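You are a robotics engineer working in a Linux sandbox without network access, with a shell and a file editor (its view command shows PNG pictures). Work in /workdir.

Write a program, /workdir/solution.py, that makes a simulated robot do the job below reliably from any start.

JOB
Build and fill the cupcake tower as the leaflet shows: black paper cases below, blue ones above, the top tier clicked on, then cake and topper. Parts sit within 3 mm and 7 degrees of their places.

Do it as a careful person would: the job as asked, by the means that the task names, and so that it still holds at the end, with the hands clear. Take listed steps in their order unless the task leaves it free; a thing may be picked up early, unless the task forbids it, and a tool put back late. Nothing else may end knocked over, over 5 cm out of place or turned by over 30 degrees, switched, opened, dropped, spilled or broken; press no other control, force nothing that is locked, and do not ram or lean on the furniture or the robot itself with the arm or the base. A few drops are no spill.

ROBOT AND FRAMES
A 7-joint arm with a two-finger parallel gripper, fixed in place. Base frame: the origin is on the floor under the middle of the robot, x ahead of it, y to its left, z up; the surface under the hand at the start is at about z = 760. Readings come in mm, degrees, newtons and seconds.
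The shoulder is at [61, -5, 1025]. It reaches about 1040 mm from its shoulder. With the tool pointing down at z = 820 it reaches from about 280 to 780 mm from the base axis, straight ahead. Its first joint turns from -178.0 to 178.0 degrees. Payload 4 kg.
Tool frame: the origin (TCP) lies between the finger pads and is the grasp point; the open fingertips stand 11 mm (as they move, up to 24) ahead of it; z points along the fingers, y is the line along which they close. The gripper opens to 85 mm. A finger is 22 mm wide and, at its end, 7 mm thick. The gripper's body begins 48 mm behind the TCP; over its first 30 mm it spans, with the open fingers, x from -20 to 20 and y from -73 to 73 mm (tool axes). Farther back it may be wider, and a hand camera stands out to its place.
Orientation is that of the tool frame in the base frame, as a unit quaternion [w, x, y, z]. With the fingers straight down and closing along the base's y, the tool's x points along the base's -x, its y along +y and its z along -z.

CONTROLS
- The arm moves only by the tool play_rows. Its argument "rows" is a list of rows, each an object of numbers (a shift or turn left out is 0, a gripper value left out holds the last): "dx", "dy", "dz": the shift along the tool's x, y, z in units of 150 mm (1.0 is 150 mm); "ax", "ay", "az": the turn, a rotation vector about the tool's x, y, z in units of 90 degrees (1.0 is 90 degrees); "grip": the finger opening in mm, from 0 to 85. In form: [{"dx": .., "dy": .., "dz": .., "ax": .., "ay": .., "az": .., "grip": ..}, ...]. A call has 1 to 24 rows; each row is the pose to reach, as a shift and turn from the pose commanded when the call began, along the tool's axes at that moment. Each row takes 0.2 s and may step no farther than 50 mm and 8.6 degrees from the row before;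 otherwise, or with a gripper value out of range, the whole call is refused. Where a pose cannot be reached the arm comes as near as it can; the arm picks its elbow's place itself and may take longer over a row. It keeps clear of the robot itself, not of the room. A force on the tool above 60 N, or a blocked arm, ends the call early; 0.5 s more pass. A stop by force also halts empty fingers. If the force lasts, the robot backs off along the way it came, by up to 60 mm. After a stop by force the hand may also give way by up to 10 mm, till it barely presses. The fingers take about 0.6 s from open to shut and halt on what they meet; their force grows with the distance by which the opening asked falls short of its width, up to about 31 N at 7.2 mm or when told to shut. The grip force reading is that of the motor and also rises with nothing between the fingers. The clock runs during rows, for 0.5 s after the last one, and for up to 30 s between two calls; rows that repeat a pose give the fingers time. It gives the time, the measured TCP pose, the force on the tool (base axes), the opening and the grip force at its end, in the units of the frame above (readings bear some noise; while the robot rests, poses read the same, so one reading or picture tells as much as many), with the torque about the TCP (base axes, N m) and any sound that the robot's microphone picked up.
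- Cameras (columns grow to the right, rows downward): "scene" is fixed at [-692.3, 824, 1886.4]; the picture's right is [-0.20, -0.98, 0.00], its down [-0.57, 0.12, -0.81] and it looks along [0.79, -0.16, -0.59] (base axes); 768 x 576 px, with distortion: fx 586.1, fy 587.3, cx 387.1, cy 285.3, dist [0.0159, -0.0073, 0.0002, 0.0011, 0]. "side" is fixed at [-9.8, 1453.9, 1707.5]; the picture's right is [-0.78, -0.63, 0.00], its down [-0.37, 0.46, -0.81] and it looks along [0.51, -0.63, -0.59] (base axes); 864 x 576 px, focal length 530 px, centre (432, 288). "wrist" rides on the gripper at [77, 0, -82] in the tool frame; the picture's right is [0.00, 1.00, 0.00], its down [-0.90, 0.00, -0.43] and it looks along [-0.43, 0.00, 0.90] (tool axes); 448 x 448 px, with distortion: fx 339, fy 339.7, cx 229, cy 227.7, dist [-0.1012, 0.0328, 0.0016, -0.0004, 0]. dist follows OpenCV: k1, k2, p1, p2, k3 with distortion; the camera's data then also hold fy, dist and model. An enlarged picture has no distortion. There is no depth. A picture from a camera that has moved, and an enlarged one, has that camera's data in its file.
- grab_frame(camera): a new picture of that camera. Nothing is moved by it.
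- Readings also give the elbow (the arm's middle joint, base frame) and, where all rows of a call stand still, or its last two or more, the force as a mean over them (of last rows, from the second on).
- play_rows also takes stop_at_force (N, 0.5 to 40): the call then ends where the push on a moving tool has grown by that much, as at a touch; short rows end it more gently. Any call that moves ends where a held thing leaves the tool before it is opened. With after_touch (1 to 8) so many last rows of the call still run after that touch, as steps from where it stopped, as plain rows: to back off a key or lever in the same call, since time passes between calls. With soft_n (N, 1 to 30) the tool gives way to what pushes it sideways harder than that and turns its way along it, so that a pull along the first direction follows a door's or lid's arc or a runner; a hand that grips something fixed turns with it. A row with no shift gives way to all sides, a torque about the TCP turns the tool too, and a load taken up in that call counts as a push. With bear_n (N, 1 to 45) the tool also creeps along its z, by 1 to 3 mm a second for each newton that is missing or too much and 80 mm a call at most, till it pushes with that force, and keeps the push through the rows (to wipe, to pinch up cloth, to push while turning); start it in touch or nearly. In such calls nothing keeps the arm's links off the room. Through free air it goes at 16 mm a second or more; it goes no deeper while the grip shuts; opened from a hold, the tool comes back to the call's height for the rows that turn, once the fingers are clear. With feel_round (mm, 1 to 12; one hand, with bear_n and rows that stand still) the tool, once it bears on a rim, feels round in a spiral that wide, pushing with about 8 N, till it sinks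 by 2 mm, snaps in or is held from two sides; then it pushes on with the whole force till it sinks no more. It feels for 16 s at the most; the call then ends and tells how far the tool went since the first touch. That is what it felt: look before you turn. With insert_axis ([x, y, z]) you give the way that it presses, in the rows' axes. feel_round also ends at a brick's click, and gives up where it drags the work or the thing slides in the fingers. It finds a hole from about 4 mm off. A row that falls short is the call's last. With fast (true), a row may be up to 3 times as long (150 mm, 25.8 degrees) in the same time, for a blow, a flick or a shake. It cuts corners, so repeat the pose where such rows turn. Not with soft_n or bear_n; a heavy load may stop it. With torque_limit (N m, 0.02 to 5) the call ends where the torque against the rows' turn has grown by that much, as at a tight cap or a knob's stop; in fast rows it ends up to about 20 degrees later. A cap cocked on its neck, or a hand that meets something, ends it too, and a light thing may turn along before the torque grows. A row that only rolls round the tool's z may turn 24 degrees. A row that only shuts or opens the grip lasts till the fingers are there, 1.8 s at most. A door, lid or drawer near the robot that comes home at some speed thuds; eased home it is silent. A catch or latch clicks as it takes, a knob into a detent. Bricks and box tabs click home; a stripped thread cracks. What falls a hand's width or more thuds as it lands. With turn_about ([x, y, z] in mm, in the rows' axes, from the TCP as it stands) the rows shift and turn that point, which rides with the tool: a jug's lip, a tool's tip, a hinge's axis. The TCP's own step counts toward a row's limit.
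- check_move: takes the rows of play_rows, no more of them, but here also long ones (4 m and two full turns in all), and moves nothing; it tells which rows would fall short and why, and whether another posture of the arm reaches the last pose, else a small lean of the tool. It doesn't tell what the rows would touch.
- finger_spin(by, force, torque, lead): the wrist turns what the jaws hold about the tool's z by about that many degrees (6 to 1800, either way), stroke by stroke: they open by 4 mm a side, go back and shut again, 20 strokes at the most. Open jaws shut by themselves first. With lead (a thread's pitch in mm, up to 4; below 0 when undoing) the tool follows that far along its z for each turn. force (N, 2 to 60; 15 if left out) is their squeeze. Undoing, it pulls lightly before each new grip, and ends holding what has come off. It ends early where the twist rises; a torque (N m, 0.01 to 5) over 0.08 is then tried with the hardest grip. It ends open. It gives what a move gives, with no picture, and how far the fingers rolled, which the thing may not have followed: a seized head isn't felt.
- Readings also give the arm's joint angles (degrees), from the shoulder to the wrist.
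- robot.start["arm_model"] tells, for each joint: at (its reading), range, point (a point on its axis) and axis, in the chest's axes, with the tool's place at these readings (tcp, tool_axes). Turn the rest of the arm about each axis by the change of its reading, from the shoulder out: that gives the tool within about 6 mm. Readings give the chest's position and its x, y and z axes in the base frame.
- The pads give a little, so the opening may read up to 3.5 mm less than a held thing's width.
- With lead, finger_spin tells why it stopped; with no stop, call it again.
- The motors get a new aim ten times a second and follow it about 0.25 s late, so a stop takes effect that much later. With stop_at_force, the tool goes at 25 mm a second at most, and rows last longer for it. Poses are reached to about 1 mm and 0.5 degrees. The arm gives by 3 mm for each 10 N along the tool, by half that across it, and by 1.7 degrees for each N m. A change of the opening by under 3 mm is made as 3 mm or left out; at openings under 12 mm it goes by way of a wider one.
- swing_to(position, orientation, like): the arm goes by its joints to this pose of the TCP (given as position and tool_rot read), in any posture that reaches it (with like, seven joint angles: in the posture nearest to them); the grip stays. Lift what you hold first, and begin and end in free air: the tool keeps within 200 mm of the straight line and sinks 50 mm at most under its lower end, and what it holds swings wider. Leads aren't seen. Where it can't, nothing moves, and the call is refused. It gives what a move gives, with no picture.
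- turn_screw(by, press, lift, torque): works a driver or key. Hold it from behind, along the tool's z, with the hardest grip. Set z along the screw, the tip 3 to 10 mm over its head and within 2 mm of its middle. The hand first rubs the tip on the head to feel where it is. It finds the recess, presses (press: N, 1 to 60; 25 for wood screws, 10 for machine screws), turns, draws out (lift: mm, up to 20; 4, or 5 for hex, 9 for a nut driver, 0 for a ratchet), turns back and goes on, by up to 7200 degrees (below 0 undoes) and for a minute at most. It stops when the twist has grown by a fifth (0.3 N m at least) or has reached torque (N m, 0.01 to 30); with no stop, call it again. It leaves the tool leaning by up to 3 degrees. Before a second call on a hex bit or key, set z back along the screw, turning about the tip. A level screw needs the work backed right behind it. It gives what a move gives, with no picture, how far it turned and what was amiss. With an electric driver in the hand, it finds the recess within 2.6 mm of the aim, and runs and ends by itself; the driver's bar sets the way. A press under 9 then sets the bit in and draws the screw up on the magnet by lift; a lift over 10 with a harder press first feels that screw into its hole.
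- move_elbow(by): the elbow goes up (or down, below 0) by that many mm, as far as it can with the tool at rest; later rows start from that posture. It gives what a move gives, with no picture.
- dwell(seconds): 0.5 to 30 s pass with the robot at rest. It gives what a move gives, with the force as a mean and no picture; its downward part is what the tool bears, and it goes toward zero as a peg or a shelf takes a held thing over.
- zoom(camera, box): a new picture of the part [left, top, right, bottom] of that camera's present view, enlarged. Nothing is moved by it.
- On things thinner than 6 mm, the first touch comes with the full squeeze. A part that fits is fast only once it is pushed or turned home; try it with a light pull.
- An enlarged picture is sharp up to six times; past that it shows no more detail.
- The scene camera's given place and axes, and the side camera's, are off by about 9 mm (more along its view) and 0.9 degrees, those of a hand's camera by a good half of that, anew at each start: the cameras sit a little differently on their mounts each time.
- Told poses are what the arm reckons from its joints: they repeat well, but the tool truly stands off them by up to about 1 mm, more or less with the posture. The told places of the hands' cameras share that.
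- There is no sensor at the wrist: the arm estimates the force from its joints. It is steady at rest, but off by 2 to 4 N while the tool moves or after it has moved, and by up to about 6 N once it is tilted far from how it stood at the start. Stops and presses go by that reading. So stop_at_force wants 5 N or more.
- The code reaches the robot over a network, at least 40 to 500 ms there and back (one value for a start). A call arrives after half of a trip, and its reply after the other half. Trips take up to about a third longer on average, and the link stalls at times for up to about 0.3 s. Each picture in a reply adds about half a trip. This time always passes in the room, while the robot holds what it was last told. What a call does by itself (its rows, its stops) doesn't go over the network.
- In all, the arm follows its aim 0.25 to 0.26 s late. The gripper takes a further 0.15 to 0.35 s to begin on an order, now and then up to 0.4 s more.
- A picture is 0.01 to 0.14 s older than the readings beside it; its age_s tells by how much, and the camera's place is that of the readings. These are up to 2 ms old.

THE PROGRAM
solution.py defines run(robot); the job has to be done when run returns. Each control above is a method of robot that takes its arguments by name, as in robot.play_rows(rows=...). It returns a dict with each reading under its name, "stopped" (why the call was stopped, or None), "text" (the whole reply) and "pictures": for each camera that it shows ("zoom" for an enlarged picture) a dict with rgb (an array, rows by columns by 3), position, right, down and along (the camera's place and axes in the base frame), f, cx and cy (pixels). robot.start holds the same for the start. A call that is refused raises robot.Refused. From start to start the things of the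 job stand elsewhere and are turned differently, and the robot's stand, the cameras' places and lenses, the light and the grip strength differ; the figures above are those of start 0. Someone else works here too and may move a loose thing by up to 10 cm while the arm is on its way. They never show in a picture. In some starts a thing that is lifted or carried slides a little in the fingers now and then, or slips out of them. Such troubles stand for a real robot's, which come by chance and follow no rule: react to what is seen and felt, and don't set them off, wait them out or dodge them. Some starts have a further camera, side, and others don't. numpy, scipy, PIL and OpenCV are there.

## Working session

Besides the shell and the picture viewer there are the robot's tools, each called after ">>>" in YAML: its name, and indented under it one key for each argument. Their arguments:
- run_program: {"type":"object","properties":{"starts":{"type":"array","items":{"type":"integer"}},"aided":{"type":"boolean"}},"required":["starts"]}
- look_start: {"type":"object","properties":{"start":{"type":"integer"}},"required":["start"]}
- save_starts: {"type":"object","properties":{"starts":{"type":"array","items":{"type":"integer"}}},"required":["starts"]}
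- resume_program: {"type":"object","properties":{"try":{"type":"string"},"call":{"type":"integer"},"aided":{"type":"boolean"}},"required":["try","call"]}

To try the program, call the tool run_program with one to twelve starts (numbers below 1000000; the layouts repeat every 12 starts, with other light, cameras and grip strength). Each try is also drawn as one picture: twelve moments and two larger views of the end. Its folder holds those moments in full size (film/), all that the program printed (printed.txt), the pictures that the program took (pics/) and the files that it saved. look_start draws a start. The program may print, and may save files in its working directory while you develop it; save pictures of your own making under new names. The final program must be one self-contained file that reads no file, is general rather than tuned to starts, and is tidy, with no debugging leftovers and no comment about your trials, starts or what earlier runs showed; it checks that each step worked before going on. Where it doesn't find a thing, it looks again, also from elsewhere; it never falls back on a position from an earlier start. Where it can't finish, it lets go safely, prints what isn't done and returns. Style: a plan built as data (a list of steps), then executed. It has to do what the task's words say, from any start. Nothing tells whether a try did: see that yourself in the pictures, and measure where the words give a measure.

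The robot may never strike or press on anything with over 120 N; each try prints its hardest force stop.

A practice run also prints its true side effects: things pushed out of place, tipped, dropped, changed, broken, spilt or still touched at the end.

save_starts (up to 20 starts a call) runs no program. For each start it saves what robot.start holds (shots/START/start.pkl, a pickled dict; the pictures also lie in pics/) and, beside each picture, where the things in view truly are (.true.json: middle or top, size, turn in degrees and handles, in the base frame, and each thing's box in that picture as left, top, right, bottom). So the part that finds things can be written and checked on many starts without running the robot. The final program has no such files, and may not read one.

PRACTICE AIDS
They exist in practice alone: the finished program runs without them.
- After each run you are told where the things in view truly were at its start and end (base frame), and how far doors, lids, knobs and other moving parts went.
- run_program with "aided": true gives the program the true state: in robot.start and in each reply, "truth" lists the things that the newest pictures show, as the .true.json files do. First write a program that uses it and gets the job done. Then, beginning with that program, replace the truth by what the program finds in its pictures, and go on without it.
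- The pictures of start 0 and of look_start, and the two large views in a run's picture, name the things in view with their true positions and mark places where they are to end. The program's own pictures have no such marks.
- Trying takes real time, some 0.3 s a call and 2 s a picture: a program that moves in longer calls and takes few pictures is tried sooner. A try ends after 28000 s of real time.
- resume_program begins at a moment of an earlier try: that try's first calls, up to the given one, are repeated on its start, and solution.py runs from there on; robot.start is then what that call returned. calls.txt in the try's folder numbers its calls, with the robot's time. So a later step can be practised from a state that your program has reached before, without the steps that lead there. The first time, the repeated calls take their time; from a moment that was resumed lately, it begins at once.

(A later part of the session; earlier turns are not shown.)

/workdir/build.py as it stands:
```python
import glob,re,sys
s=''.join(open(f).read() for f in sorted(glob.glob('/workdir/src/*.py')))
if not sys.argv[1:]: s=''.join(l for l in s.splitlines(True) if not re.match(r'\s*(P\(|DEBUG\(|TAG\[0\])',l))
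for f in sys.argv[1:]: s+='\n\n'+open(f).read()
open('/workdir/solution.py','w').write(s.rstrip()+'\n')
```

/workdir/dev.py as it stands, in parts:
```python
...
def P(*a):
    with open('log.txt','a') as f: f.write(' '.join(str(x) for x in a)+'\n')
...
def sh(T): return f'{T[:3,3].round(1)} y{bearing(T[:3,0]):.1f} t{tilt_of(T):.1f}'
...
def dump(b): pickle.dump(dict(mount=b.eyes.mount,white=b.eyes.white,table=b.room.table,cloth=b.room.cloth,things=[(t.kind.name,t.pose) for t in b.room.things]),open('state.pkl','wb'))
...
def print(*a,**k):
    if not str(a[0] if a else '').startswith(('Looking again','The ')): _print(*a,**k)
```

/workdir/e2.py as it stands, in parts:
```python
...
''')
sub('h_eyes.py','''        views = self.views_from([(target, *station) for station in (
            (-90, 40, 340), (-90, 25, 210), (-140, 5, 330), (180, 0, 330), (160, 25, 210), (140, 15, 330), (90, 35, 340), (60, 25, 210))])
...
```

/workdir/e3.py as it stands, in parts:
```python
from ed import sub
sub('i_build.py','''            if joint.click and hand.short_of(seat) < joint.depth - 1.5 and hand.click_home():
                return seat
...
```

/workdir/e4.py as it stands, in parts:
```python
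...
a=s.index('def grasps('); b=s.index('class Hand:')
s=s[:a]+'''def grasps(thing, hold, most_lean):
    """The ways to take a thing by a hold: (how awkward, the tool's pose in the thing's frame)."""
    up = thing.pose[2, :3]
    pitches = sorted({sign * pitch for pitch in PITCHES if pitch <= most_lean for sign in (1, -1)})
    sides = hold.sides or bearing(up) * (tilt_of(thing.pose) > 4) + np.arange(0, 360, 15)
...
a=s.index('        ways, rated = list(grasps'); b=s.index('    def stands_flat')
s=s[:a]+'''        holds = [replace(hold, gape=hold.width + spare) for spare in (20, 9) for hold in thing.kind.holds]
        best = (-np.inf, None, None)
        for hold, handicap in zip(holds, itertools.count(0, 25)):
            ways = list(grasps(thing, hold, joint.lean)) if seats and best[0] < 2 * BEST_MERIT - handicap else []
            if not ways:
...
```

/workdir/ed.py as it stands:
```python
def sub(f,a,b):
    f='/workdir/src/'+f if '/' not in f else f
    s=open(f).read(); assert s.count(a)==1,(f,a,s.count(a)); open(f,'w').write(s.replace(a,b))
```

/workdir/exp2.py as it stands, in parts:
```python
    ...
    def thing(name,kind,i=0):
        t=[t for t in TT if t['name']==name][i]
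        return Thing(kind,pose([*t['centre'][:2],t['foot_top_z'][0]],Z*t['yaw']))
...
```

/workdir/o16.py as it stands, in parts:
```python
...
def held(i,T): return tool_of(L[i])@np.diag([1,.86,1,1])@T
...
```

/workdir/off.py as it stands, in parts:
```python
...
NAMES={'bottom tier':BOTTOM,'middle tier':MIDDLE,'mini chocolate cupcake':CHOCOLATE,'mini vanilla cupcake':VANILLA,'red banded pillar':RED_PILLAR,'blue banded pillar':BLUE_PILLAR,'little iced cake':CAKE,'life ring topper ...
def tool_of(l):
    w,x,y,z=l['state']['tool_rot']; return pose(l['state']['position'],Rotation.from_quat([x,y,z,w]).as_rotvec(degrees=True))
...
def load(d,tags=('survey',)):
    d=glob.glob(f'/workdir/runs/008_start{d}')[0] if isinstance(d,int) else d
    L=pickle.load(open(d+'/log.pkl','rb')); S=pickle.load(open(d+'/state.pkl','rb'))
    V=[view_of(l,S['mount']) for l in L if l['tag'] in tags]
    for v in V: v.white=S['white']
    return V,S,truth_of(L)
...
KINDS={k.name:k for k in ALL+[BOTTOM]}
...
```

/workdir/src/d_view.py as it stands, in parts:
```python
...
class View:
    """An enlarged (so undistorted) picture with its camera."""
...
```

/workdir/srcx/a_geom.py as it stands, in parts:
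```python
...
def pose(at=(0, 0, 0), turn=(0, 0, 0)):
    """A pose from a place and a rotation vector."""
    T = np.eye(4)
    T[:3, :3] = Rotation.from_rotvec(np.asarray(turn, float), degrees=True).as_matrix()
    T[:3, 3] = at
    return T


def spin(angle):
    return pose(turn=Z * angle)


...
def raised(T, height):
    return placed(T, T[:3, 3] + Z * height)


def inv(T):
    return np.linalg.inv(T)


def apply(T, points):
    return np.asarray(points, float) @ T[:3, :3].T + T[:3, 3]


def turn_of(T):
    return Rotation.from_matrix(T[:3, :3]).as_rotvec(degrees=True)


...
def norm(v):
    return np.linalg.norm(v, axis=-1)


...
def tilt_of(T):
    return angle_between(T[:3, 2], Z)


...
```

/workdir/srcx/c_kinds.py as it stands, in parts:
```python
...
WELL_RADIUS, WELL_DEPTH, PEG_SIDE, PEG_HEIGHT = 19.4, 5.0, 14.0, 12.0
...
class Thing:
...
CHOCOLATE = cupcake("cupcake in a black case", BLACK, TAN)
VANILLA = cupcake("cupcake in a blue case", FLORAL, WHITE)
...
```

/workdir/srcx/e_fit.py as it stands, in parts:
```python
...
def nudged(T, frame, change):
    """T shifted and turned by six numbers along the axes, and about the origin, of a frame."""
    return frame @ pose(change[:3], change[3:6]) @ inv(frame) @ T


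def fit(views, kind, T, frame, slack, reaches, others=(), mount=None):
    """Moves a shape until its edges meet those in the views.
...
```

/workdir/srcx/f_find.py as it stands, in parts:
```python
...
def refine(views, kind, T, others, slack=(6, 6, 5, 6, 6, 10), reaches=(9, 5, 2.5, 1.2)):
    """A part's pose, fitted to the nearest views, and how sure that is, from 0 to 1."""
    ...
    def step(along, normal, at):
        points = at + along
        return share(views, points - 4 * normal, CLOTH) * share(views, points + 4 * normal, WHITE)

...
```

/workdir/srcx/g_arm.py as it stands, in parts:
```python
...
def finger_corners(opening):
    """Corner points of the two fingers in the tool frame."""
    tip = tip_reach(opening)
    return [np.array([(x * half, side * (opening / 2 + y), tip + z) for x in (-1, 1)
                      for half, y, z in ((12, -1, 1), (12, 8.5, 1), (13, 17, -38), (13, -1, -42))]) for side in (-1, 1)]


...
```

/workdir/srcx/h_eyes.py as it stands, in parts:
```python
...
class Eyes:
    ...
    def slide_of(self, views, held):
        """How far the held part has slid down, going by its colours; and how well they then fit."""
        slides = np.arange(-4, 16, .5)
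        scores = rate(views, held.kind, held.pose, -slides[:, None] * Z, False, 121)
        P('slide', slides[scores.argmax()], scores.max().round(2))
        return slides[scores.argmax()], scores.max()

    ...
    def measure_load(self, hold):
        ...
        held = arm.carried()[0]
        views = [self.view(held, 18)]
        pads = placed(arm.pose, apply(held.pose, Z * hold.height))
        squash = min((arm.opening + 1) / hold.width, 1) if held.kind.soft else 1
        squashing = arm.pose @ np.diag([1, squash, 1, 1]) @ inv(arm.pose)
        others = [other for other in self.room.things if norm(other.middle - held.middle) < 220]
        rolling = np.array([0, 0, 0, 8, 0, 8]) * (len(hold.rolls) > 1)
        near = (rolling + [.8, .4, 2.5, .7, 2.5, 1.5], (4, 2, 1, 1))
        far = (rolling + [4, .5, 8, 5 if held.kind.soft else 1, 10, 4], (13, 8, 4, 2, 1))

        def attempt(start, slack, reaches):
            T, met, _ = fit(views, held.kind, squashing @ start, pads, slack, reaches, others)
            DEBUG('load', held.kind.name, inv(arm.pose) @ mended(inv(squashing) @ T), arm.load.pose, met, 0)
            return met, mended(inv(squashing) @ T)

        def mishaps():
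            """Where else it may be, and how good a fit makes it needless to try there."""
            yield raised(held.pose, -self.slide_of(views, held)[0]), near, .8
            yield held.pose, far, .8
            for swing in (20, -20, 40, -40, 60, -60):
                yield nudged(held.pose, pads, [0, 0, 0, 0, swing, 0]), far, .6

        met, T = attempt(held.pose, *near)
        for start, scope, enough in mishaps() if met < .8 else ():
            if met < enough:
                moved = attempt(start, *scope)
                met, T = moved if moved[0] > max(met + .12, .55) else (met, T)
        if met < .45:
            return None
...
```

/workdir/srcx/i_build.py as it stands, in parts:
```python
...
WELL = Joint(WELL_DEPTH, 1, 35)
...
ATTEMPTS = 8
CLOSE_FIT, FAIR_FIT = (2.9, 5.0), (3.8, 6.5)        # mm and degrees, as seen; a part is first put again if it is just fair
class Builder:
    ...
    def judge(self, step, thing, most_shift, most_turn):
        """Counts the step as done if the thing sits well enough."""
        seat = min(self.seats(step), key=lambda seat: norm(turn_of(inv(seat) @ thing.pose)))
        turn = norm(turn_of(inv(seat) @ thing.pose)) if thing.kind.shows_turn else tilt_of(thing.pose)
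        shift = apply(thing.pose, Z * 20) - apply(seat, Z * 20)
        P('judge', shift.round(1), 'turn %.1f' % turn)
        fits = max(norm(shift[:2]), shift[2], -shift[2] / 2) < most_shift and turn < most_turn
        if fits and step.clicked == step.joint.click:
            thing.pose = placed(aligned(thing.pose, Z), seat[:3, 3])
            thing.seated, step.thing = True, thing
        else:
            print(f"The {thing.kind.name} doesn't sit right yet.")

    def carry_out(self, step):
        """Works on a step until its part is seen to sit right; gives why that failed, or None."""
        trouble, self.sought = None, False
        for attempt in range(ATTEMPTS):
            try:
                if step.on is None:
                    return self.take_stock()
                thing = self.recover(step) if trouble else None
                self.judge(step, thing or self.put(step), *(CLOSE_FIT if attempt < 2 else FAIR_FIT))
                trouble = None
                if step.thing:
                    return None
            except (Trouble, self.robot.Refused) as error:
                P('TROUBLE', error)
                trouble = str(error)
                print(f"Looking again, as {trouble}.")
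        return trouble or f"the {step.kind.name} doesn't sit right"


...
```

```bash
cd /workdir && export OMP_NUM_THREADS=1 && python3 - <<'E'
from ed import sub
sub('h_eyes.py','''        far = (rolling + [4, .5, 8,''','''        rolled = ([1, .5, 2.5, 3, 4, 2], (5, 3, 2, 1, 1))
        far = (rolling + [4, .5, 8,''')
sub('h_eyes.py','''            """Where else it may be, and how good a fit makes it needless to try there."""
            yield raised(held.pose, -self.slide_of(views, held)[0]), near, .8
            yield held.pose, far, .8
            for swing in (20, -20, 40, -40, 60, -60):
                yield nudged(held.pose, pads, [0, 0, 0, 0, swing, 0]), far, .6

        met, T = attempt(held.pose, *near)
        for start, scope, enough in mishaps() if met < .8 else ():
            if met < enough:
                moved = attempt(start, *scope)
                met, T = moved if moved[0] > max(met + .12, .55) else (met, T)
''','''            """Where else it may be, how good a fit makes it needless to try there, and how much better it has to fit."""
            if held.kind in (CHOCOLATE, VANILLA):
                yield held.pose, rolled, .9, .07
            if met < .8:
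                yield raised(held.pose, -self.slide_of(views, held)[0]), near, .8, .12
            yield held.pose, far, .8, .12
            for swing in (20, -20, 40, -40, 60, -60):
                yield nudged(held.pose, pads, [0, 0, 0, 0, swing, 0]), far, .6, .12

        met, T = attempt(held.pose, *near)
        for start, scope, enough, gain in mishaps():
            if met < enough:
                moved = attempt(start, *scope)
                met, T = moved if moved[0] > max(met + gain, .55) else (met, T)
''')
E
cat > o87.py <<'E'
# the look at a cupcake after its placing: first and second fit
from off import *
from multiprocessing import Pool
A=pickle.load(open('afters.pkl','rb'))
def one(k):
    name,pics,S,seated,ls,v,w,t=A[k]; kind=NAMES[t['name']]
    if kind not in (VANILLA,CHOCOLATE) or t['tilt']<1.5 and v[3]<2.2 and k%3: return None
    views=[View(l['pic'],S['mount'],[apply(tool_of(l),c) for c in finger_corners(l['state']['opening'])],S['white'],2.3*448/(kind.size+12)) for l in ls]
    others=[Thing(KINDS[n],T,True) for n,T in seated]
    seat=pose(np.array(w[:3])-w[5:8])@spin(w[3]); T=seat; o=[]
    for _ in range(3):
        T,met=refine(views,kind,T,others,(3,3,3,4,4,4),(5,2.5,1.2,1)); sh=apply(T,Z*20)-apply(seat,Z*20); o.append((met,tilt_of(T),sh[2],norm(sh[:2]),norm(turn_of(inv(seat)@T))))
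    return name,pics,kind is VANILLA,t['tilt'],o
with Pool(2) as p: R=[r for r in p.map(one,range(len(A)),8) if r]
pickle.dump(R,open('o87.pkl','wb'))
for van in (0,1):
  M=np.array([r[4] for r in R if r[3]<1.5 and r[2]==van]); print(len(M))
  for j in range(3): print(van,j,'met',np.percentile(M[:,j,0],[0,5,50]).round(2),*[(n,np.percentile(M[:,j,i],[50,95,99,100]).round(1).tolist()) for n,i in (('tilt',1),('z',2),('xy',3))])
for r in R:
    if r[3]>=1.5: print(r[:4],np.round(r[4],1)[:,:4].tolist())
E
time python3 o87.py
```

```text
155
0 0 met [0.68 0.74 0.85] ('tilt', [1.7, 2.6, 3.3, 3.9]) ('z', [0.4, 1.1, 1.4, 1.5]) ('xy', [0.7, 1.3, 1.6, 1.8])
0 1 met [0.67 0.75 0.86] ('tilt', [1.8, 2.9, 3.8, 4.3]) ('z', [0.4, 1.1, 1.4, 1.7]) ('xy', [0.7, 1.4, 1.7, 1.8])
0 2 met [0.66 0.75 0.86] ('tilt', [1.8, 2.9, 3.8, 4.5]) ('z', [0.4, 1.1, 1.4, 1.7]) ('xy', [0.7, 1.4, 1.7, 1.8])
81
1 0 met [0.65 0.8  0.9 ] ('tilt', [1.4, 2.7, 3.1, 3.2]) ('z', [0.6, 1.6, 2.1, 2.4]) ('xy', [0.9, 1.7, 2.1, 2.3])
1 1 met [0.66 0.79 0.89] ('tilt', [1.5, 3.3, 4.2, 4.8]) ('z', [0.6, 1.6, 2.1, 2.5]) ('xy', [1.0, 2.0, 2.4, 2.5])
1 2 met [0.67 0.79 0.89] ('tilt', [1.6, 3.4, 4.5, 5.0]) ('z', [0.6, 1.5, 2.1, 2.4]) ('xy', [1.0, 2.0, 2.5, 2.5])
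('039_start1003', [100, 101], True, 9) [[0.7, 5.7, 2.1, 0.6], [0.9, 8.1, 2.4, 1.8], [0.9, 8.0, 2.4, 1.9]]
('044_start73', [131, 132], True, 8) [[0.8, 5.6, 2.5, 1.8], [0.8, 6.9, 2.6, 2.0], [0.8, 6.9, 2.6, 2.0]]
('046_start307', [84, 85], True, 9) [[1.0, 7.9, 3.5, 1.1], [0.9, 8.0, 3.5, 1.1], [0.9, 8.0, 3.5, 1.2]]
('056_start300', [70, 71], True, 9) [[0.9, 5.6, 4.7, 1.7], [0.9, 5.9, 4.9, 1.7], [0.9, 5.9, 4.9, 1.7]]
('056_start424', [82, 83], True, 9) [[0.9, 5.0, 2.7, 1.0], [0.9, 5.1, 2.9, 0.9], [0.9, 5.1, 2.8, 0.9]]
('056_start424', [90, 91], True, 9) [[0.8, 4.0, 2.8, 1.6], [0.9, 4.8, 2.9, 1.5], [0.8, 4.9, 2.9, 1.4]]
real	2m23.554s
user	4m35.128s
sys	0m1.632s
```

```bash
cd /workdir && python3 - <<'E'
import pickle,numpy as np
A=pickle.load(open('afters.pkl','rb'))
for van in (0,1):
    S=np.array([a[5][2]+.4*a[6][4] for a in A if a[7]['tilt']<1.5 and ('vanilla' in a[7]['name'])==van])
    print(van,len(S),np.percentile(S,[50,90,95,99,100]).round(1),[(t,(S>t).sum()) for t in (2,2.3,2.6,2.9,3.8)])
print([round(a[5][2]+.4*a[6][4],1) for a in A if a[7]['tilt']>=1.5])
E
grep -n "measure" runs/056_start424/log.txt | sed -n '/865\.\|864\.\|866\./p' | cut -c1-140 | head
```

```text
0 316 [0.8 1.5 1.7 2.3 2.7] [(2, np.int64(6)), (2.3, np.int64(3)), (2.6, np.int64(1)), (2.9, np.int64(0)), (3.8, np.int64(0))]
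1 182 [1.  1.9 2.  2.7 3.1] [(2, np.int64(12)), (2.3, np.int64(5)), (2.6, np.int64(3)), (2.9, np.int64(2)), (3.8, np.int64(0))]
[5.5, 4.5, 6.8, 7.3, 5.0, 4.9]
422:measure  a blue case [462.5 500.1 865.3] y-49.0 t5.4 d [-2.   0.1  2.9] [ 3.8  3.8 -2.4] met 0.89 rate 0.90
429:measure  a blue case [460.5 502.  865.3] y-46.8 t9.2 d [-2.   1.9  0. ] [3.2 2.3 2.1] met 0.90 rate 0.93
433:measure  a blue case [459.6 501.8 865.4] y-46.9 t9.2 d [-0.9 -0.3  0.1] [-0.7  0.6  0.1] met 0.99 rate 0.82
458:measure  a blue case [463.6 501.3 865.2] y-48.9 t5.3 d [-0.7  1.5  2.9] [ 3.7  3.8 -2.4] met 0.85 rate 0.90
```

```bash
cd /workdir && python3 - <<'E'
from ed import sub
sub('i_build.py','''        P('judge', shift.round(1), 'turn %.1f' % turn)
''','''        P('judge', shift.round(1), 'turn %.1f' % turn)
        if step.joint is WELL:                      # a case may ride on the well's rim with one side
            shift[2] += WELL_RADIUS * np.sin(np.radians(tilt_of(thing.pose)))
''')
sub('i_build.py','''        trouble, self.sought = None, False
        for attempt in range(ATTEMPTS):
''','''        trouble, misfits, self.sought = None, 0, False
        for _ in range(ATTEMPTS):
''')
sub('i_build.py','''(CLOSE_FIT if attempt < 2 else FAIR_FIT))
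                trouble = None
                if step.thing:
                    return None
''','''(CLOSE_FIT if misfits < 2 else FAIR_FIT))
                if step.thing:
                    return None
                trouble, misfits = None, misfits + 1
''')
E
rm -rf srcx; python3 build.py dev.py exp7.py && python3 fake.py 24 27 2>&1 | tail -5; cat tr.sh
```

```text
Traceback (most recent call last):
  File "/workdir/fake.py", line 36, in <module>
    try: b.judge(step,b.put(step,True),*FAIR_FIT); assert step.thing
                      ~~~~~^^^^^^^^^^^
TypeError: Builder.put() takes 2 positional arguments but 3 were given
#!/bin/bash
# troubles and oddities of a run: tr.sh RUN
for d in /workdir/runs/$1*; do echo "## $(basename $d): $(cat $d/printed.txt | tail -1)"
awk '/^=== step/{s=$3; c=$NF} /TROUBLE|FAILED|DROP/{print "  s" s "@" c, $0} /^judge/{n[s]++; if(n[s]>1) print "  s" s, "again", $0} /^dragged/{printf "  s%s dragged %.1f\n", s, $2}' $d/log.txt | cut -c1-130 | uniq -c | sed -E 's/^ +1 //; s/^ +//'
done
```

>>> run_program:
  starts: [424,519,307,1003,312,313,314,315,316,317,318,320]
  aided: true

```text
start 424: the program ran to its end; ended at 1091 s after 508 calls; force stops 0; side effects: none; picture: runs/059_start424/film.png
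truly, at the start (base frame, mm): bottom tier middle [463.0, 449.0, 784.0], turned -46.0 degrees; mini chocolate cupcake middle [180.0, 664.0, 793.0], turned -127.0 degrees; mini chocolate cupcake middle [296.0, 666.0, 793.0], turned -44.0 degrees; mini chocolate cupcake middle [196.0, 526.0, 793.0], turned -66.0 degrees; mini chocolate cupcake middle [341.0, 593.0, 793.0], turned 49.0 degrees; mini chocolate cupcake middle [39.0, 670.0, 793.0], turned -10.0 degrees; mini chocolate cupcake middle [127.0, 620.0, 793.0], turned -139.0 degrees; mini vanilla cupcake middle [243.0, 721.0, 793.0], turned -69.0 degrees; mini vanilla cupcake middle [136.0, 723.0, 793.0], turned -32.0 degrees; mini vanilla cupcake middle [272.0, 563.0, 793.0], turned -15.0 degrees; mini vanilla cupcake middle [280.0, 438.0, 781.0], turned 38.0 degrees; red banded pillar middle [486.0, 231.0, 806.0], turned -179.0 degrees; blue banded pillar middle [542.0, 194.0, 804.0], turned -36.0 degrees; middle tier middle [631.0, 269.0, 787.0], turned -43.0 degrees; little iced cake middle [608.0, 87.0, 791.0], turned -23.0 degrees; life ring topper middle [691.0, 59.0, 804.0], turned -43.0 degrees
truly, at the end (base frame, mm): bottom tier middle [463.0, 449.0, 784.0], turned -46.0 degrees; mini chocolate cupcake middle [389.0, 431.0, 807.0], turned -46.0 degrees; mini chocolate cupcake middle [442.0, 377.0, 807.0], turned -47.0 degrees; mini chocolate cupcake middle [411.0, 504.0, 807.0], turned -47.0 degrees; mini chocolate cupcake middle [484.0, 522.0, 807.0], turned -46.0 degrees; mini chocolate cupcake middle [516.0, 394.0, 807.0], turned -43.0 degrees; mini chocolate cupcake middle [537.0, 466.0, 807.0], turned -47.0 degrees; mini vanilla cupcake middle [462.0, 398.0, 887.0], turned -45.0 degrees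; mini vanilla cupcake middle [412.0, 450.0, 887.0], turned -45.0 degrees; mini vanilla cupcake middle [464.0, 500.0, 887.0], turned -46.0 degrees; mini vanilla cupcake middle [515.0, 448.0, 887.0], turned -47.0 degrees; red banded pillar middle [463.0, 449.0, 833.0], turned 133.0 degrees; blue banded pillar middle [463.0, 449.0, 917.0], turned 44.0 degrees; middle tier middle [463.0, 449.0, 876.0], turned -46.0 degrees; little iced cake middle [463.0, 449.0, 986.0], turned -24.0 degrees; life ring topper middle [463.0, 451.0, 1023.0], turned -46.0 degrees
DONE

start 519: the program ran to its end; ended at 965 s after 514 calls; force stops 0; side effects: none; picture: runs/059_start519/film.png
truly, at the start (base frame, mm): bottom tier middle [366.0, 477.0, 784.0], turned -44.0 degrees; mini chocolate cupcake middle [100.0, 807.0, 793.0], turned -84.0 degrees; mini chocolate cupcake middle [198.0, 692.0, 793.0], turned -47.0 degrees; mini chocolate cupcake middle [28.0, 654.0, 793.0], turned 17.0 degrees; mini chocolate cupcake middle [190.0, 585.0, 793.0], turned -43.0 degrees; mini chocolate cupcake middle [-53.0, 787.0, 781.0], turned -138.0 degrees; mini chocolate cupcake middle [83.0, 593.0, 793.0], turned -39.0 degrees; mini vanilla cupcake middle [149.0, 749.0, 793.0], turned -72.0 degrees; mini vanilla cupcake middle [70.0, 727.0, 793.0], turned -153.0 degrees; mini vanilla cupcake middle [141.0, 642.0, 793.0], turned -68.0 degrees; mini vanilla cupcake middle [157.0, 508.0, 793.0], turned -52.0 degrees; red banded pillar middle [406.0, 250.0, 806.0], turned 46.0 degrees; blue banded pillar middle [448.0, 222.0, 804.0], turned -45.0 degrees; middle tier middle [521.0, 323.0, 787.0], turned -45.0 degrees; little iced cake middle [475.0, 132.0, 788.0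], turned 95.0 degrees; life ring topper middle [573.0, 111.0, 804.0], turned -45.0 degrees
truly, at the end (base frame, mm): bottom tier middle [366.0, 477.0, 784.0], turned -44.0 degrees; mini chocolate cupcake middle [293.0, 456.0, 807.0], turned -44.0 degrees; mini chocolate cupcake middle [312.0, 531.0, 807.0], turned -45.0 degrees; mini chocolate cupcake middle [439.0, 498.0, 807.0], turned -43.0 degrees; mini chocolate cupcake middle [420.0, 425.0, 807.0], turned -46.0 degrees; mini chocolate cupcake middle [349.0, 403.0, 807.0], turned -40.0 degrees; mini chocolate cupcake middle [385.0, 552.0, 807.0], turned -45.0 degrees; mini vanilla cupcake middle [368.0, 426.0, 887.0], turned -43.0 degrees; mini vanilla cupcake middle [419.0, 479.0, 887.0], turned -45.0 degrees; mini vanilla cupcake middle [315.0, 476.0, 887.0], turned -43.0 degrees; mini vanilla cupcake middle [364.0, 530.0, 887.0], turned -43.0 degrees; red banded pillar middle [366.0, 477.0, 833.0], turned 48.0 degrees; blue banded pillar middle [367.0, 477.0, 917.0], turned -135.0 degrees; middle tier middle [367.0, 477.0, 876.0], turned -44.0 degrees; little iced cake middle [366.0, 478.0, 986.0], turned 9.0 degrees; life ring topper middle [365.0, 480.0, 1023.0], turned -44.0 degrees
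DONE

start 307: the program ran to its end; ended at 991 s after 442 calls; force stops 0; side effects: none; picture: runs/059_start307/film.png
truly, at the start (base frame, mm): bottom tier middle [525.0, 10.0, 784.0], turned -92.0 degrees; mini chocolate cupcake middle [591.0, 419.0, 793.0], turned -125.0 degrees; mini chocolate cupcake middle [591.0, 267.0, 793.0], turned -88.0 degrees; mini chocolate cupcake middle [407.0, 459.0, 793.0], turned 169.0 degrees; mini chocolate cupcake middle [538.0, 193.0, 793.0], turned 91.0 degrees; mini chocolate cupcake middle [408.0, 373.0, 793.0], turned 5.0 degrees; mini chocolate cupcake middle [429.0, 282.0, 793.0], turned 1.0 degrees; mini vanilla cupcake middle [505.0, 367.0, 793.0], turned 173.0 degrees; mini vanilla cupcake middle [513.0, 440.0, 793.0], turned 118.0 degrees; mini vanilla cupcake middle [515.0, 267.0, 793.0], turned -109.0 degrees; mini vanilla cupcake middle [434.0, 164.0, 793.0], turned 10.0 degrees; red banded pillar middle [426.0, -185.0, 806.0], turned 127.0 degrees; blue banded pillar middle [413.0, -256.0, 804.0], turned 60.0 degrees; middle tier middle [537.0, -225.0, 787.0], turned -93.0 degrees; little iced cake middle [445.0, -333.0, 791.0], turned -93.0 degrees; life ring topper middle [415.0, -405.0, 804.0], turned -93.0 degrees
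truly, at the end (base frame, mm): bottom tier middle [525.0, 10.0, 784.0], turned -92.0 degrees; mini chocolate cupcake middle [461.0, 51.0, 807.0], turned -92.0 degrees; mini chocolate cupcake middle [527.0, 86.0, 807.0], turned -92.0 degrees; mini chocolate cupcake middle [592.0, 47.0, 807.0], turned -92.0 degrees; mini chocolate cupcake middle [523.0, -65.0, 807.0], turned -92.0 degrees; mini chocolate cupcake middle [590.0, -30.0, 807.0], turned -92.0 degrees; mini chocolate cupcake middle [458.0, -26.0, 807.0], turned -92.0 degrees; mini vanilla cupcake middle [562.0, 45.0, 887.0], turned -91.0 degrees; mini vanilla cupcake middle [490.0, 47.0, 887.0], turned -92.0 degrees; mini vanilla cupcake middle [488.0, -26.0, 887.0], turned -93.0 degrees; mini vanilla cupcake middle [562.0, -28.0, 887.0], turned -91.0 degrees; red banded pillar middle [525.0, 10.0, 833.0], turned 179.0 degrees; blue banded pillar middle [525.0, 10.0, 917.0], turned 91.0 degrees; middle tier middle [525.0, 10.0, 876.0], turned -91.0 degrees; little iced cake middle [525.0, 11.0, 986.0], turned -94.0 degrees; life ring topper middle [524.0, 9.0, 1023.0], turned -92.0 degrees
DONE

start 1003: the program ran to its end; ended at 819 s after 422 calls; force stops 0; side effects: none; picture: runs/059_start1003/film.png
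truly, at the start (base frame, mm): bottom tier middle [525.0, 10.0, 784.0], turned -92.0 degrees; mini chocolate cupcake middle [591.0, 419.0, 793.0], turned -125.0 degrees; mini chocolate cupcake middle [591.0, 267.0, 793.0], turned -88.0 degrees; mini chocolate cupcake middle [407.0, 459.0, 793.0], turned 169.0 degrees; mini chocolate cupcake middle [538.0, 193.0, 793.0], turned 91.0 degrees; mini chocolate cupcake middle [408.0, 373.0, 793.0], turned 5.0 degrees; mini chocolate cupcake middle [429.0, 282.0, 793.0], turned 1.0 degrees; mini vanilla cupcake middle [505.0, 367.0, 793.0], turned 173.0 degrees; mini vanilla cupcake middle [513.0, 440.0, 793.0], turned 118.0 degrees; mini vanilla cupcake middle [515.0, 267.0, 793.0], turned -109.0 degrees; mini vanilla cupcake middle [434.0, 164.0, 793.0], turned 10.0 degrees; red banded pillar middle [426.0, -185.0, 806.0], turned 127.0 degrees; blue banded pillar middle [413.0, -256.0, 804.0], turned 60.0 degrees; middle tier middle [537.0, -225.0, 787.0], turned -93.0 degrees; little iced cake middle [445.0, -333.0, 791.0], turned -93.0 degrees; life ring topper middle [415.0, -405.0, 804.0], turned -93.0 degrees
truly, at the end (base frame, mm): bottom tier middle [525.0, 10.0, 784.0], turned -92.0 degrees; mini chocolate cupcake middle [458.0, -26.0, 807.0], turned -94.0 degrees; mini chocolate cupcake middle [592.0, 46.0, 807.0], turned -92.0 degrees; mini chocolate cupcake middle [527.0, 86.0, 807.0], turned -94.0 degrees; mini chocolate cupcake middle [523.0, -66.0, 807.0], turned -92.0 degrees; mini chocolate cupcake middle [461.0, 51.0, 807.0], turned -93.0 degrees; mini chocolate cupcake middle [590.0, -30.0, 807.0], turned -92.0 degrees; mini vanilla cupcake middle [562.0, 46.0, 887.0], turned -91.0 degrees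; mini vanilla cupcake middle [489.0, 47.0, 887.0], turned -91.0 degrees; mini vanilla cupcake middle [489.0, -26.0, 887.0], turned -93.0 degrees; mini vanilla cupcake middle [561.0, -27.0, 887.0], turned -91.0 degrees; red banded pillar middle [525.0, 10.0, 833.0], turned 179.0 degrees; blue banded pillar middle [526.0, 10.0, 917.0], turned 92.0 degrees; middle tier middle [526.0, 10.0, 876.0], turned -91.0 degrees; little iced cake middle [526.0, 10.0, 986.0], turned -95.0 degrees; life ring topper middle [524.0, 9.0, 1023.0], turned -91.0 degrees
DONE

start 312: the program ran to its end; ended at 865 s after 421 calls; force stops 0; side effects: none; picture: runs/059_start312/film.png
truly, at the start (base frame, mm): bottom tier middle [424.0, 473.0, 784.0], turned -43.0 degrees; mini chocolate cupcake middle [163.0, 811.0, 793.0], turned -79.0 degrees; mini chocolate cupcake middle [272.0, 705.0, 793.0], turned -42.0 degrees; mini chocolate cupcake middle [119.0, 661.0, 793.0], turned -17.0 degrees; mini chocolate cupcake middle [297.0, 603.0, 793.0], turned 36.0 degrees; mini chocolate cupcake middle [26.0, 704.0, 793.0], turned 47.0 degrees; mini chocolate cupcake middle [166.0, 596.0, 793.0], turned -34.0 degrees; mini vanilla cupcake middle [217.0, 758.0, 793.0], turned -67.0 degrees; mini vanilla cupcake middle [110.0, 756.0, 793.0], turned -30.0 degrees; mini vanilla cupcake middle [219.0, 650.0, 793.0], turned -63.0 degrees; mini vanilla cupcake middle [196.0, 523.0, 793.0], turned 65.0 degrees; red banded pillar middle [537.0, 206.0, 806.0], turned 37.0 degrees; blue banded pillar middle [409.0, 278.0, 795.0], turned 32.0 degrees; middle tier middle [605.0, 307.0, 787.0], turned -46.0 degrees; little iced cake middle [583.0, 139.0, 791.0], turned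 9.0 degrees; life ring topper middle [654.0, 94.0, 804.0], turned -46.0 degrees
truly, at the end (base frame, mm): bottom tier middle [424.0, 473.0, 784.0], turned -43.0 degrees; mini chocolate cupcake middle [408.0, 399.0, 807.0], turned -42.0 degrees; mini chocolate cupcake middle [351.0, 450.0, 807.0], turned -43.0 degrees; mini chocolate cupcake middle [480.0, 422.0, 807.0], turned -42.0 degrees; mini chocolate cupcake middle [440.0, 547.0, 807.0], turned -42.0 degrees; mini chocolate cupcake middle [497.0, 496.0, 807.0], turned -42.0 degrees; mini chocolate cupcake middle [367.0, 524.0, 807.0], turned -43.0 degrees; mini vanilla cupcake middle [477.0, 476.0, 887.0], turned -41.0 degrees; mini vanilla cupcake middle [427.0, 423.0, 887.0], turned -42.0 degrees; mini vanilla cupcake middle [373.0, 471.0, 887.0], turned -42.0 degrees; mini vanilla cupcake middle [421.0, 526.0, 887.0], turned -42.0 degrees; red banded pillar middle [424.0, 473.0, 833.0], turned 138.0 degrees; blue banded pillar middle [424.0, 474.0, 917.0], turned 141.0 degrees; middle tier middle [424.0, 474.0, 876.0], turned -42.0 degrees; little iced cake middle [424.0, 474.0, 986.0], turned 10.0 degrees; life ring topper middle [423.0, 473.0, 1023.0], turned -43.0 degrees
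DONE

start 313: the program ran to its end; ended at 851 s after 445 calls; force stops 0; side effects: none; picture: runs/059_start313/film.png
truly, at the start (base frame, mm): bottom tier middle [438.0, 496.0, 784.0], turned -46.0 degrees; mini chocolate cupcake middle [314.0, 622.0, 793.0], turned -50.0 degrees; mini chocolate cupcake middle [271.0, 695.0, 793.0], turned -48.0 degrees; mini chocolate cupcake middle [164.0, 703.0, 793.0], turned -81.0 degrees; mini chocolate cupcake middle [262.0, 588.0, 793.0], turned -44.0 degrees; mini chocolate cupcake middle [52.0, 690.0, 793.0], turned 85.0 degrees; mini chocolate cupcake middle [113.0, 616.0, 793.0], turned 156.0 degrees; mini vanilla cupcake middle [222.0, 753.0, 793.0], turned -73.0 degrees; mini vanilla cupcake middle [136.0, 819.0, 793.0], turned -89.0 degrees; mini vanilla cupcake middle [213.0, 645.0, 793.0], turned -69.0 degrees; mini vanilla cupcake middle [208.0, 501.0, 793.0], turned 170.0 degrees; red banded pillar middle [456.0, 244.0, 806.0], turned 88.0 degrees; blue banded pillar middle [525.0, 205.0, 804.0], turned -43.0 degrees; middle tier middle [595.0, 310.0, 787.0], turned -43.0 degrees; little iced cake middle [570.0, 129.0, 791.0], turned 106.0 degrees; life ring topper middle [655.0, 100.0, 804.0], turned -43.0 degrees
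truly, at the end (base frame, mm): bottom tier middle [438.0, 496.0, 784.0], turned -46.0 degrees; mini chocolate cupcake middle [459.0, 570.0, 807.0], turned -45.0 degrees; mini chocolate cupcake middle [365.0, 478.0, 807.0], turned -46.0 degrees; mini chocolate cupcake middle [418.0, 423.0, 807.0], turned -44.0 degrees; mini chocolate cupcake middle [385.0, 550.0, 807.0], turned -47.0 degrees; mini chocolate cupcake middle [512.0, 516.0, 807.0], turned -47.0 degrees; mini chocolate cupcake middle [491.0, 442.0, 807.0], turned -45.0 degrees; mini vanilla cupcake middle [438.0, 445.0, 887.0], turned -46.0 degrees; mini vanilla cupcake middle [491.0, 497.0, 887.0], turned -45.0 degrees; mini vanilla cupcake middle [387.0, 498.0, 887.0], turned -48.0 degrees; mini vanilla cupcake middle [440.0, 549.0, 887.0], turned -47.0 degrees; red banded pillar middle [439.0, 496.0, 833.0], turned 134.0 degrees; blue banded pillar middle [439.0, 497.0, 917.0], turned 42.0 degrees; middle tier middle [439.0, 497.0, 876.0], turned -46.0 degrees; little iced cake middle [440.0, 496.0, 986.0], turned 106.0 degrees; life ring topper middle [439.0, 495.0, 1023.0], turned -45.0 degrees
DONE

start 314: the program ran to its end; ended at 1092 s after 478 calls; force stops 0; side effects: none; picture: runs/059_start314/film.png
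truly, at the start (base frame, mm): bottom tier middle [492.0, 411.0, 784.0], turned -43.0 degrees; mini chocolate cupcake middle [177.0, 581.0, 793.0], turned -140.0 degrees; mini chocolate cupcake middle [329.0, 623.0, 793.0], turned 144.0 degrees; mini chocolate cupcake middle [227.0, 642.0, 793.0], turned -76.0 degrees; mini chocolate cupcake middle [369.0, 539.0, 793.0], turned 13.0 degrees; mini chocolate cupcake middle [75.0, 629.0, 793.0], turned 81.0 degrees; mini chocolate cupcake middle [227.0, 535.0, 793.0], turned -35.0 degrees; mini vanilla cupcake middle [281.0, 696.0, 793.0], turned -68.0 degrees; mini vanilla cupcake middle [146.0, 788.0, 781.0], turned 88.0 degrees; mini vanilla cupcake middle [123.0, 701.0, 793.0], turned -157.0 degrees; mini vanilla cupcake middle [323.0, 470.0, 793.0], turned -29.0 degrees; red banded pillar middle [541.0, 192.0, 806.0], turned 51.0 degrees; blue banded pillar middle [605.0, 123.0, 804.0], turned -48.0 degrees; middle tier middle [685.0, 220.0, 787.0], turned -48.0 degrees; little iced cake middle [695.0, 78.0, 791.0], turned -48.0 degrees; life ring topper middle [724.0, 5.0, 804.0], turned -48.0 degrees
truly, at the end (base frame, mm): bottom tier middle [492.0, 411.0, 784.0], turned -43.0 degrees; mini chocolate cupcake middle [419.0, 390.0, 807.0], turned -43.0 degrees; mini chocolate cupcake middle [547.0, 361.0, 807.0], turned -42.0 degrees; mini chocolate cupcake middle [474.0, 338.0, 807.0], turned -42.0 degrees; mini chocolate cupcake middle [437.0, 464.0, 807.0], turned -42.0 degrees; mini chocolate cupcake middle [565.0, 433.0, 807.0], turned -44.0 degrees; mini chocolate cupcake middle [508.0, 486.0, 807.0], turned -45.0 degrees; mini vanilla cupcake middle [494.0, 361.0, 887.0], turned -43.0 degrees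; mini vanilla cupcake middle [544.0, 413.0, 887.0], turned -43.0 degrees; mini vanilla cupcake middle [441.0, 410.0, 887.0], turned -43.0 degrees; mini vanilla cupcake middle [491.0, 464.0, 887.0], turned -43.0 degrees; red banded pillar middle [492.0, 411.0, 833.0], turned 136.0 degrees; blue banded pillar middle [492.0, 412.0, 917.0], turned -133.0 degrees; middle tier middle [492.0, 411.0, 876.0], turned -43.0 degrees; little iced cake middle [492.0, 412.0, 986.0], turned -47.0 degrees; life ring topper middle [491.0, 411.0, 1023.0], turned -43.0 degrees
DONE

start 315: the program ran to its end; ended at 875 s after 477 calls; force stops 0; side effects: none; picture: runs/059_start315/film.png
truly, at the start (base frame, mm): bottom tier middle [366.0, 477.0, 784.0], turned -44.0 degrees; mini chocolate cupcake middle [100.0, 807.0, 793.0], turned -84.0 degrees; mini chocolate cupcake middle [199.0, 692.0, 793.0], turned -47.0 degrees; mini chocolate cupcake middle [28.0, 654.0, 793.0], turned 17.0 degrees; mini chocolate cupcake middle [190.0, 584.0, 793.0], turned -43.0 degrees; mini chocolate cupcake middle [-53.0, 787.0, 781.0], turned -138.0 degrees; mini chocolate cupcake middle [83.0, 593.0, 793.0], turned -39.0 degrees; mini vanilla cupcake middle [149.0, 749.0, 793.0], turned -72.0 degrees; mini vanilla cupcake middle [70.0, 726.0, 793.0], turned -153.0 degrees; mini vanilla cupcake middle [141.0, 642.0, 793.0], turned -68.0 degrees; mini vanilla cupcake middle [157.0, 508.0, 793.0], turned -52.0 degrees; red banded pillar middle [406.0, 250.0, 806.0], turned 46.0 degrees; blue banded pillar middle [448.0, 221.0, 804.0], turned -45.0 degrees; middle tier middle [521.0, 323.0, 787.0], turned -45.0 degrees; little iced cake middle [475.0, 132.0, 788.0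], turned 95.0 degrees; life ring topper middle [573.0, 111.0, 804.0], turned -45.0 degrees
truly, at the end (base frame, mm): bottom tier middle [366.0, 477.0, 784.0], turned -44.0 degrees; mini chocolate cupcake middle [293.0, 456.0, 807.0], turned -44.0 degrees; mini chocolate cupcake middle [312.0, 530.0, 807.0], turned -45.0 degrees; mini chocolate cupcake middle [439.0, 499.0, 807.0], turned -43.0 degrees; mini chocolate cupcake middle [421.0, 424.0, 807.0], turned -45.0 degrees; mini chocolate cupcake middle [349.0, 404.0, 807.0], turned -44.0 degrees; mini chocolate cupcake middle [385.0, 551.0, 807.0], turned -45.0 degrees; mini vanilla cupcake middle [369.0, 426.0, 887.0], turned -45.0 degrees; mini vanilla cupcake middle [419.0, 479.0, 887.0], turned -43.0 degrees; mini vanilla cupcake middle [316.0, 475.0, 887.0], turned -44.0 degrees; mini vanilla cupcake middle [365.0, 528.0, 887.0], turned -43.0 degrees; red banded pillar middle [367.0, 477.0, 833.0], turned 46.0 degrees; blue banded pillar middle [367.0, 477.0, 917.0], turned -130.0 degrees; middle tier middle [367.0, 477.0, 876.0], turned -43.0 degrees; little iced cake middle [366.0, 477.0, 986.0], turned 5.0 degrees; life ring topper middle [365.0, 476.0, 1023.0], turned -44.0 degrees
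DONE

start 316: the program ran to its end; ended at 969 s after 492 calls; force stops 0; side effects: none; picture: runs/059_start316/film.png
truly, at the start (base frame, mm): bottom tier middle [463.0, 449.0, 784.0], turned -46.0 degrees; mini chocolate cupcake middle [180.0, 664.0, 793.0], turned -127.0 degrees; mini chocolate cupcake middle [296.0, 666.0, 793.0], turned -44.0 degrees; mini chocolate cupcake middle [196.0, 526.0, 793.0], turned -66.0 degrees; mini chocolate cupcake middle [341.0, 593.0, 793.0], turned 49.0 degrees; mini chocolate cupcake middle [39.0, 670.0, 793.0], turned -10.0 degrees; mini chocolate cupcake middle [127.0, 620.0, 793.0], turned -139.0 degrees; mini vanilla cupcake middle [243.0, 721.0, 793.0], turned -69.0 degrees; mini vanilla cupcake middle [136.0, 723.0, 793.0], turned -32.0 degrees; mini vanilla cupcake middle [272.0, 563.0, 793.0], turned -15.0 degrees; mini vanilla cupcake middle [280.0, 438.0, 781.0], turned 38.0 degrees; red banded pillar middle [486.0, 231.0, 806.0], turned -179.0 degrees; blue banded pillar middle [542.0, 194.0, 804.0], turned -36.0 degrees; middle tier middle [631.0, 269.0, 787.0], turned -43.0 degrees; little iced cake middle [608.0, 87.0, 791.0], turned -23.0 degrees; life ring topper middle [691.0, 59.0, 804.0], turned -43.0 degrees
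truly, at the end (base frame, mm): bottom tier middle [463.0, 449.0, 784.0], turned -46.0 degrees; mini chocolate cupcake middle [389.0, 432.0, 807.0], turned -46.0 degrees; mini chocolate cupcake middle [441.0, 376.0, 807.0], turned -47.0 degrees; mini chocolate cupcake middle [411.0, 504.0, 807.0], turned -47.0 degrees; mini chocolate cupcake middle [516.0, 394.0, 807.0], turned -47.0 degrees; mini chocolate cupcake middle [537.0, 466.0, 807.0], turned -45.0 degrees; mini chocolate cupcake middle [485.0, 522.0, 807.0], turned -47.0 degrees; mini vanilla cupcake middle [462.0, 398.0, 887.0], turned -46.0 degrees; mini vanilla cupcake middle [413.0, 452.0, 887.0], turned -46.0 degrees; mini vanilla cupcake middle [466.0, 500.0, 887.0], turned -47.0 degrees; mini vanilla cupcake middle [515.0, 447.0, 887.0], turned -47.0 degrees; red banded pillar middle [463.0, 449.0, 833.0], turned -137.0 degrees; blue banded pillar middle [463.0, 449.0, 917.0], turned -137.0 degrees; middle tier middle [463.0, 449.0, 876.0], turned -47.0 degrees; little iced cake middle [463.0, 450.0, 986.0], turned -24.0 degrees; life ring topper middle [461.0, 449.0, 1023.0], turned -46.0 degrees
DONE

start 317: the program ran to its end; ended at 1057 s after 475 calls; force stops 0; side effects: none; picture: runs/059_start317/film.png
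truly, at the start (base frame, mm): bottom tier middle [388.0, 460.0, 784.0], turned -51.0 degrees; mini chocolate cupcake middle [-22.0, 694.0, 793.0], turned -89.0 degrees; mini chocolate cupcake middle [205.0, 669.0, 793.0], turned -44.0 degrees; mini chocolate cupcake middle [79.0, 642.0, 793.0], turned 56.0 degrees; mini chocolate cupcake middle [199.0, 551.0, 793.0], turned -178.0 degrees; mini chocolate cupcake middle [46.0, 729.0, 793.0], turned -61.0 degrees; mini chocolate cupcake middle [95.0, 564.0, 793.0], turned -36.0 degrees; mini vanilla cupcake middle [152.0, 724.0, 793.0], turned -69.0 degrees; mini vanilla cupcake middle [21.0, 599.0, 793.0], turned 67.0 degrees; mini vanilla cupcake middle [150.0, 616.0, 793.0], turned -65.0 degrees; mini vanilla cupcake middle [142.0, 498.0, 793.0], turned 70.0 degrees; red banded pillar middle [493.0, 157.0, 806.0], turned 129.0 degrees; blue banded pillar middle [627.0, 172.0, 804.0], turned -100.0 degrees; middle tier middle [553.0, 279.0, 787.0], turned -45.0 degrees; little iced cake middle [412.0, 227.0, 791.0], turned 49.0 degrees; life ring topper middle [605.0, 67.0, 804.0], turned -45.0 degrees
truly, at the end (base frame, mm): bottom tier middle [388.0, 460.0, 784.0], turned -51.0 degrees; mini chocolate cupcake middle [436.0, 401.0, 807.0], turned -51.0 degrees; mini chocolate cupcake middle [340.0, 519.0, 807.0], turned -50.0 degrees; mini chocolate cupcake middle [462.0, 474.0, 807.0], turned -52.0 degrees; mini chocolate cupcake middle [414.0, 531.0, 806.0], turned -51.0 degrees; mini chocolate cupcake middle [361.0, 390.0, 807.0], turned -49.0 degrees; mini chocolate cupcake middle [312.0, 448.0, 807.0], turned -52.0 degrees; mini vanilla cupcake middle [394.0, 513.0, 887.0], turned -51.0 degrees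; mini vanilla cupcake middle [383.0, 410.0, 887.0], turned -51.0 degrees; mini vanilla cupcake middle [337.0, 467.0, 887.0], turned -49.0 degrees; mini vanilla cupcake middle [439.0, 455.0, 887.0], turned -51.0 degrees; red banded pillar middle [388.0, 460.0, 833.0], turned -140.0 degrees; blue banded pillar middle [388.0, 461.0, 917.0], turned -51.0 degrees; middle tier middle [388.0, 461.0, 876.0], turned 39.0 degrees; little iced cake middle [388.0, 461.0, 986.0], turned 43.0 degrees; life ring topper middle [387.0, 460.0, 1023.0], turned -52.0 degrees
DONE

start 318: the program ran to its end; ended at 789 s after 426 calls; force stops 0; side effects: none; picture: runs/059_start318/film.png
truly, at the start (base frame, mm): bottom tier middle [347.0, 477.0, 784.0], turned -122.0 degrees; mini chocolate cupcake middle [80.0, 810.0, 793.0], turned -77.0 degrees; mini chocolate cupcake middle [192.0, 707.0, 793.0], turned -40.0 degrees; mini chocolate cupcake middle [85.0, 702.0, 793.0], turned -73.0 degrees; mini chocolate cupcake middle [215.0, 618.0, 793.0], turned 131.0 degrees; mini chocolate cupcake middle [-14.0, 675.0, 793.0], turned -11.0 degrees; mini chocolate cupcake middle [64.0, 567.0, 793.0], turned 70.0 degrees; mini vanilla cupcake middle [136.0, 759.0, 793.0], turned -65.0 degrees; mini vanilla cupcake middle [0.0, 780.0, 793.0], turned -161.0 degrees; mini vanilla cupcake middle [117.0, 624.0, 793.0], turned 32.0 degrees; mini vanilla cupcake middle [158.0, 544.0, 793.0], turned 53.0 degrees; red banded pillar middle [395.0, 253.0, 806.0], turned -46.0 degrees; blue banded pillar middle [430.0, 200.0, 804.0], turned 106.0 degrees; middle tier middle [516.0, 307.0, 787.0], turned -46.0 degrees; little iced cake middle [487.0, 161.0, 791.0],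 turned -136.0 degrees; life ring topper middle [563.0, 94.0, 804.0], turned -46.0 degrees
truly, at the end (base frame, mm): bottom tier middle [347.0, 477.0, 784.0], turned -122.0 degrees; mini chocolate cupcake middle [271.0, 480.0, 807.0], turned -122.0 degrees; mini chocolate cupcake middle [312.0, 545.0, 807.0], turned -123.0 degrees; mini chocolate cupcake middle [387.0, 543.0, 807.0], turned -122.0 degrees; mini chocolate cupcake middle [383.0, 411.0, 807.0], turned -121.0 degrees; mini chocolate cupcake middle [308.0, 413.0, 807.0], turned -123.0 degrees; mini chocolate cupcake middle [424.0, 476.0, 807.0], turned -122.0 degrees; mini vanilla cupcake middle [397.0, 490.0, 887.0], turned -123.0 degrees; mini vanilla cupcake middle [359.0, 428.0, 887.0], turned -122.0 degrees; mini vanilla cupcake middle [297.0, 468.0, 887.0], turned -122.0 degrees; mini vanilla cupcake middle [336.0, 529.0, 887.0], turned -124.0 degrees; red banded pillar middle [347.0, 478.0, 833.0], turned 58.0 degrees; blue banded pillar middle [347.0, 479.0, 917.0], turned 58.0 degrees; middle tier middle [347.0, 478.0, 876.0], turned -32.0 degrees; little iced cake middle [347.0, 479.0, 986.0], turned -137.0 degrees; life ring topper middle [346.0, 478.0, 1023.0], turned 58.0 degrees
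DONE

start 320: the program ran to its end; ended at 907 s after 443 calls; force stops 0; side effects: none; picture: runs/059_start320/film.png
truly, at the start (base frame, mm): bottom tier middle [444.0, 476.0, 784.0], turned -47.0 degrees; mini chocolate cupcake middle [192.0, 785.0, 793.0], turned -80.0 degrees; mini chocolate cupcake middle [300.0, 678.0, 793.0], turned -43.0 degrees; mini chocolate cupcake middle [184.0, 667.0, 793.0], turned -110.0 degrees; mini chocolate cupcake middle [298.0, 557.0, 793.0], turned 45.0 degrees; mini chocolate cupcake middle [65.0, 687.0, 793.0], turned 47.0 degrees; mini chocolate cupcake middle [140.0, 564.0, 793.0], turned -72.0 degrees; mini vanilla cupcake middle [246.0, 731.0, 793.0], turned -68.0 degrees; mini vanilla cupcake middle [138.0, 731.0, 793.0], turned -31.0 degrees; mini vanilla cupcake middle [246.0, 624.0, 793.0], turned -64.0 degrees; mini vanilla cupcake middle [246.0, 516.0, 793.0], turned -27.0 degrees; red banded pillar middle [566.0, 144.0, 806.0], turned -87.0 degrees; blue banded pillar middle [757.0, 61.0, 776.0], turned -134.0 degrees; middle tier middle [599.0, 295.0, 787.0], turned -45.0 degrees; little iced cake middle [648.0, 155.0, 791.0], turned 134.0 degrees; life ring topper middle [650.0, 83.0, 804.0], turned -45.0 degrees
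truly, at the end (base frame, mm): bottom tier middle [444.0, 476.0, 784.0], turned -47.0 degrees; mini chocolate cupcake middle [421.0, 404.0, 807.0], turned -48.0 degrees; mini chocolate cupcake middle [371.0, 460.0, 807.0], turned -48.0 degrees; mini chocolate cupcake middle [467.0, 549.0, 807.0], turned -51.0 degrees; mini chocolate cupcake middle [393.0, 532.0, 807.0], turned -46.0 degrees; mini chocolate cupcake middle [496.0, 420.0, 807.0], turned -48.0 degrees; mini chocolate cupcake middle [518.0, 494.0, 807.0], turned -47.0 degrees; mini vanilla cupcake middle [496.0, 474.0, 887.0], turned -47.0 degrees; mini vanilla cupcake middle [443.0, 426.0, 887.0], turned -47.0 degrees; mini vanilla cupcake middle [394.0, 478.0, 887.0], turned -46.0 degrees; mini vanilla cupcake middle [447.0, 528.0, 887.0], turned -46.0 degrees; red banded pillar middle [444.0, 476.0, 833.0], turned -47.0 degrees; blue banded pillar middle [445.0, 476.0, 917.0], turned -135.0 degrees; middle tier middle [445.0, 476.0, 876.0], turned -47.0 degrees; little iced cake middle [445.0, 476.0, 986.0], turned 131.0 degrees; life ring topper middle [444.0, 476.0, 1023.0], turned -47.0 degrees
DONE
```

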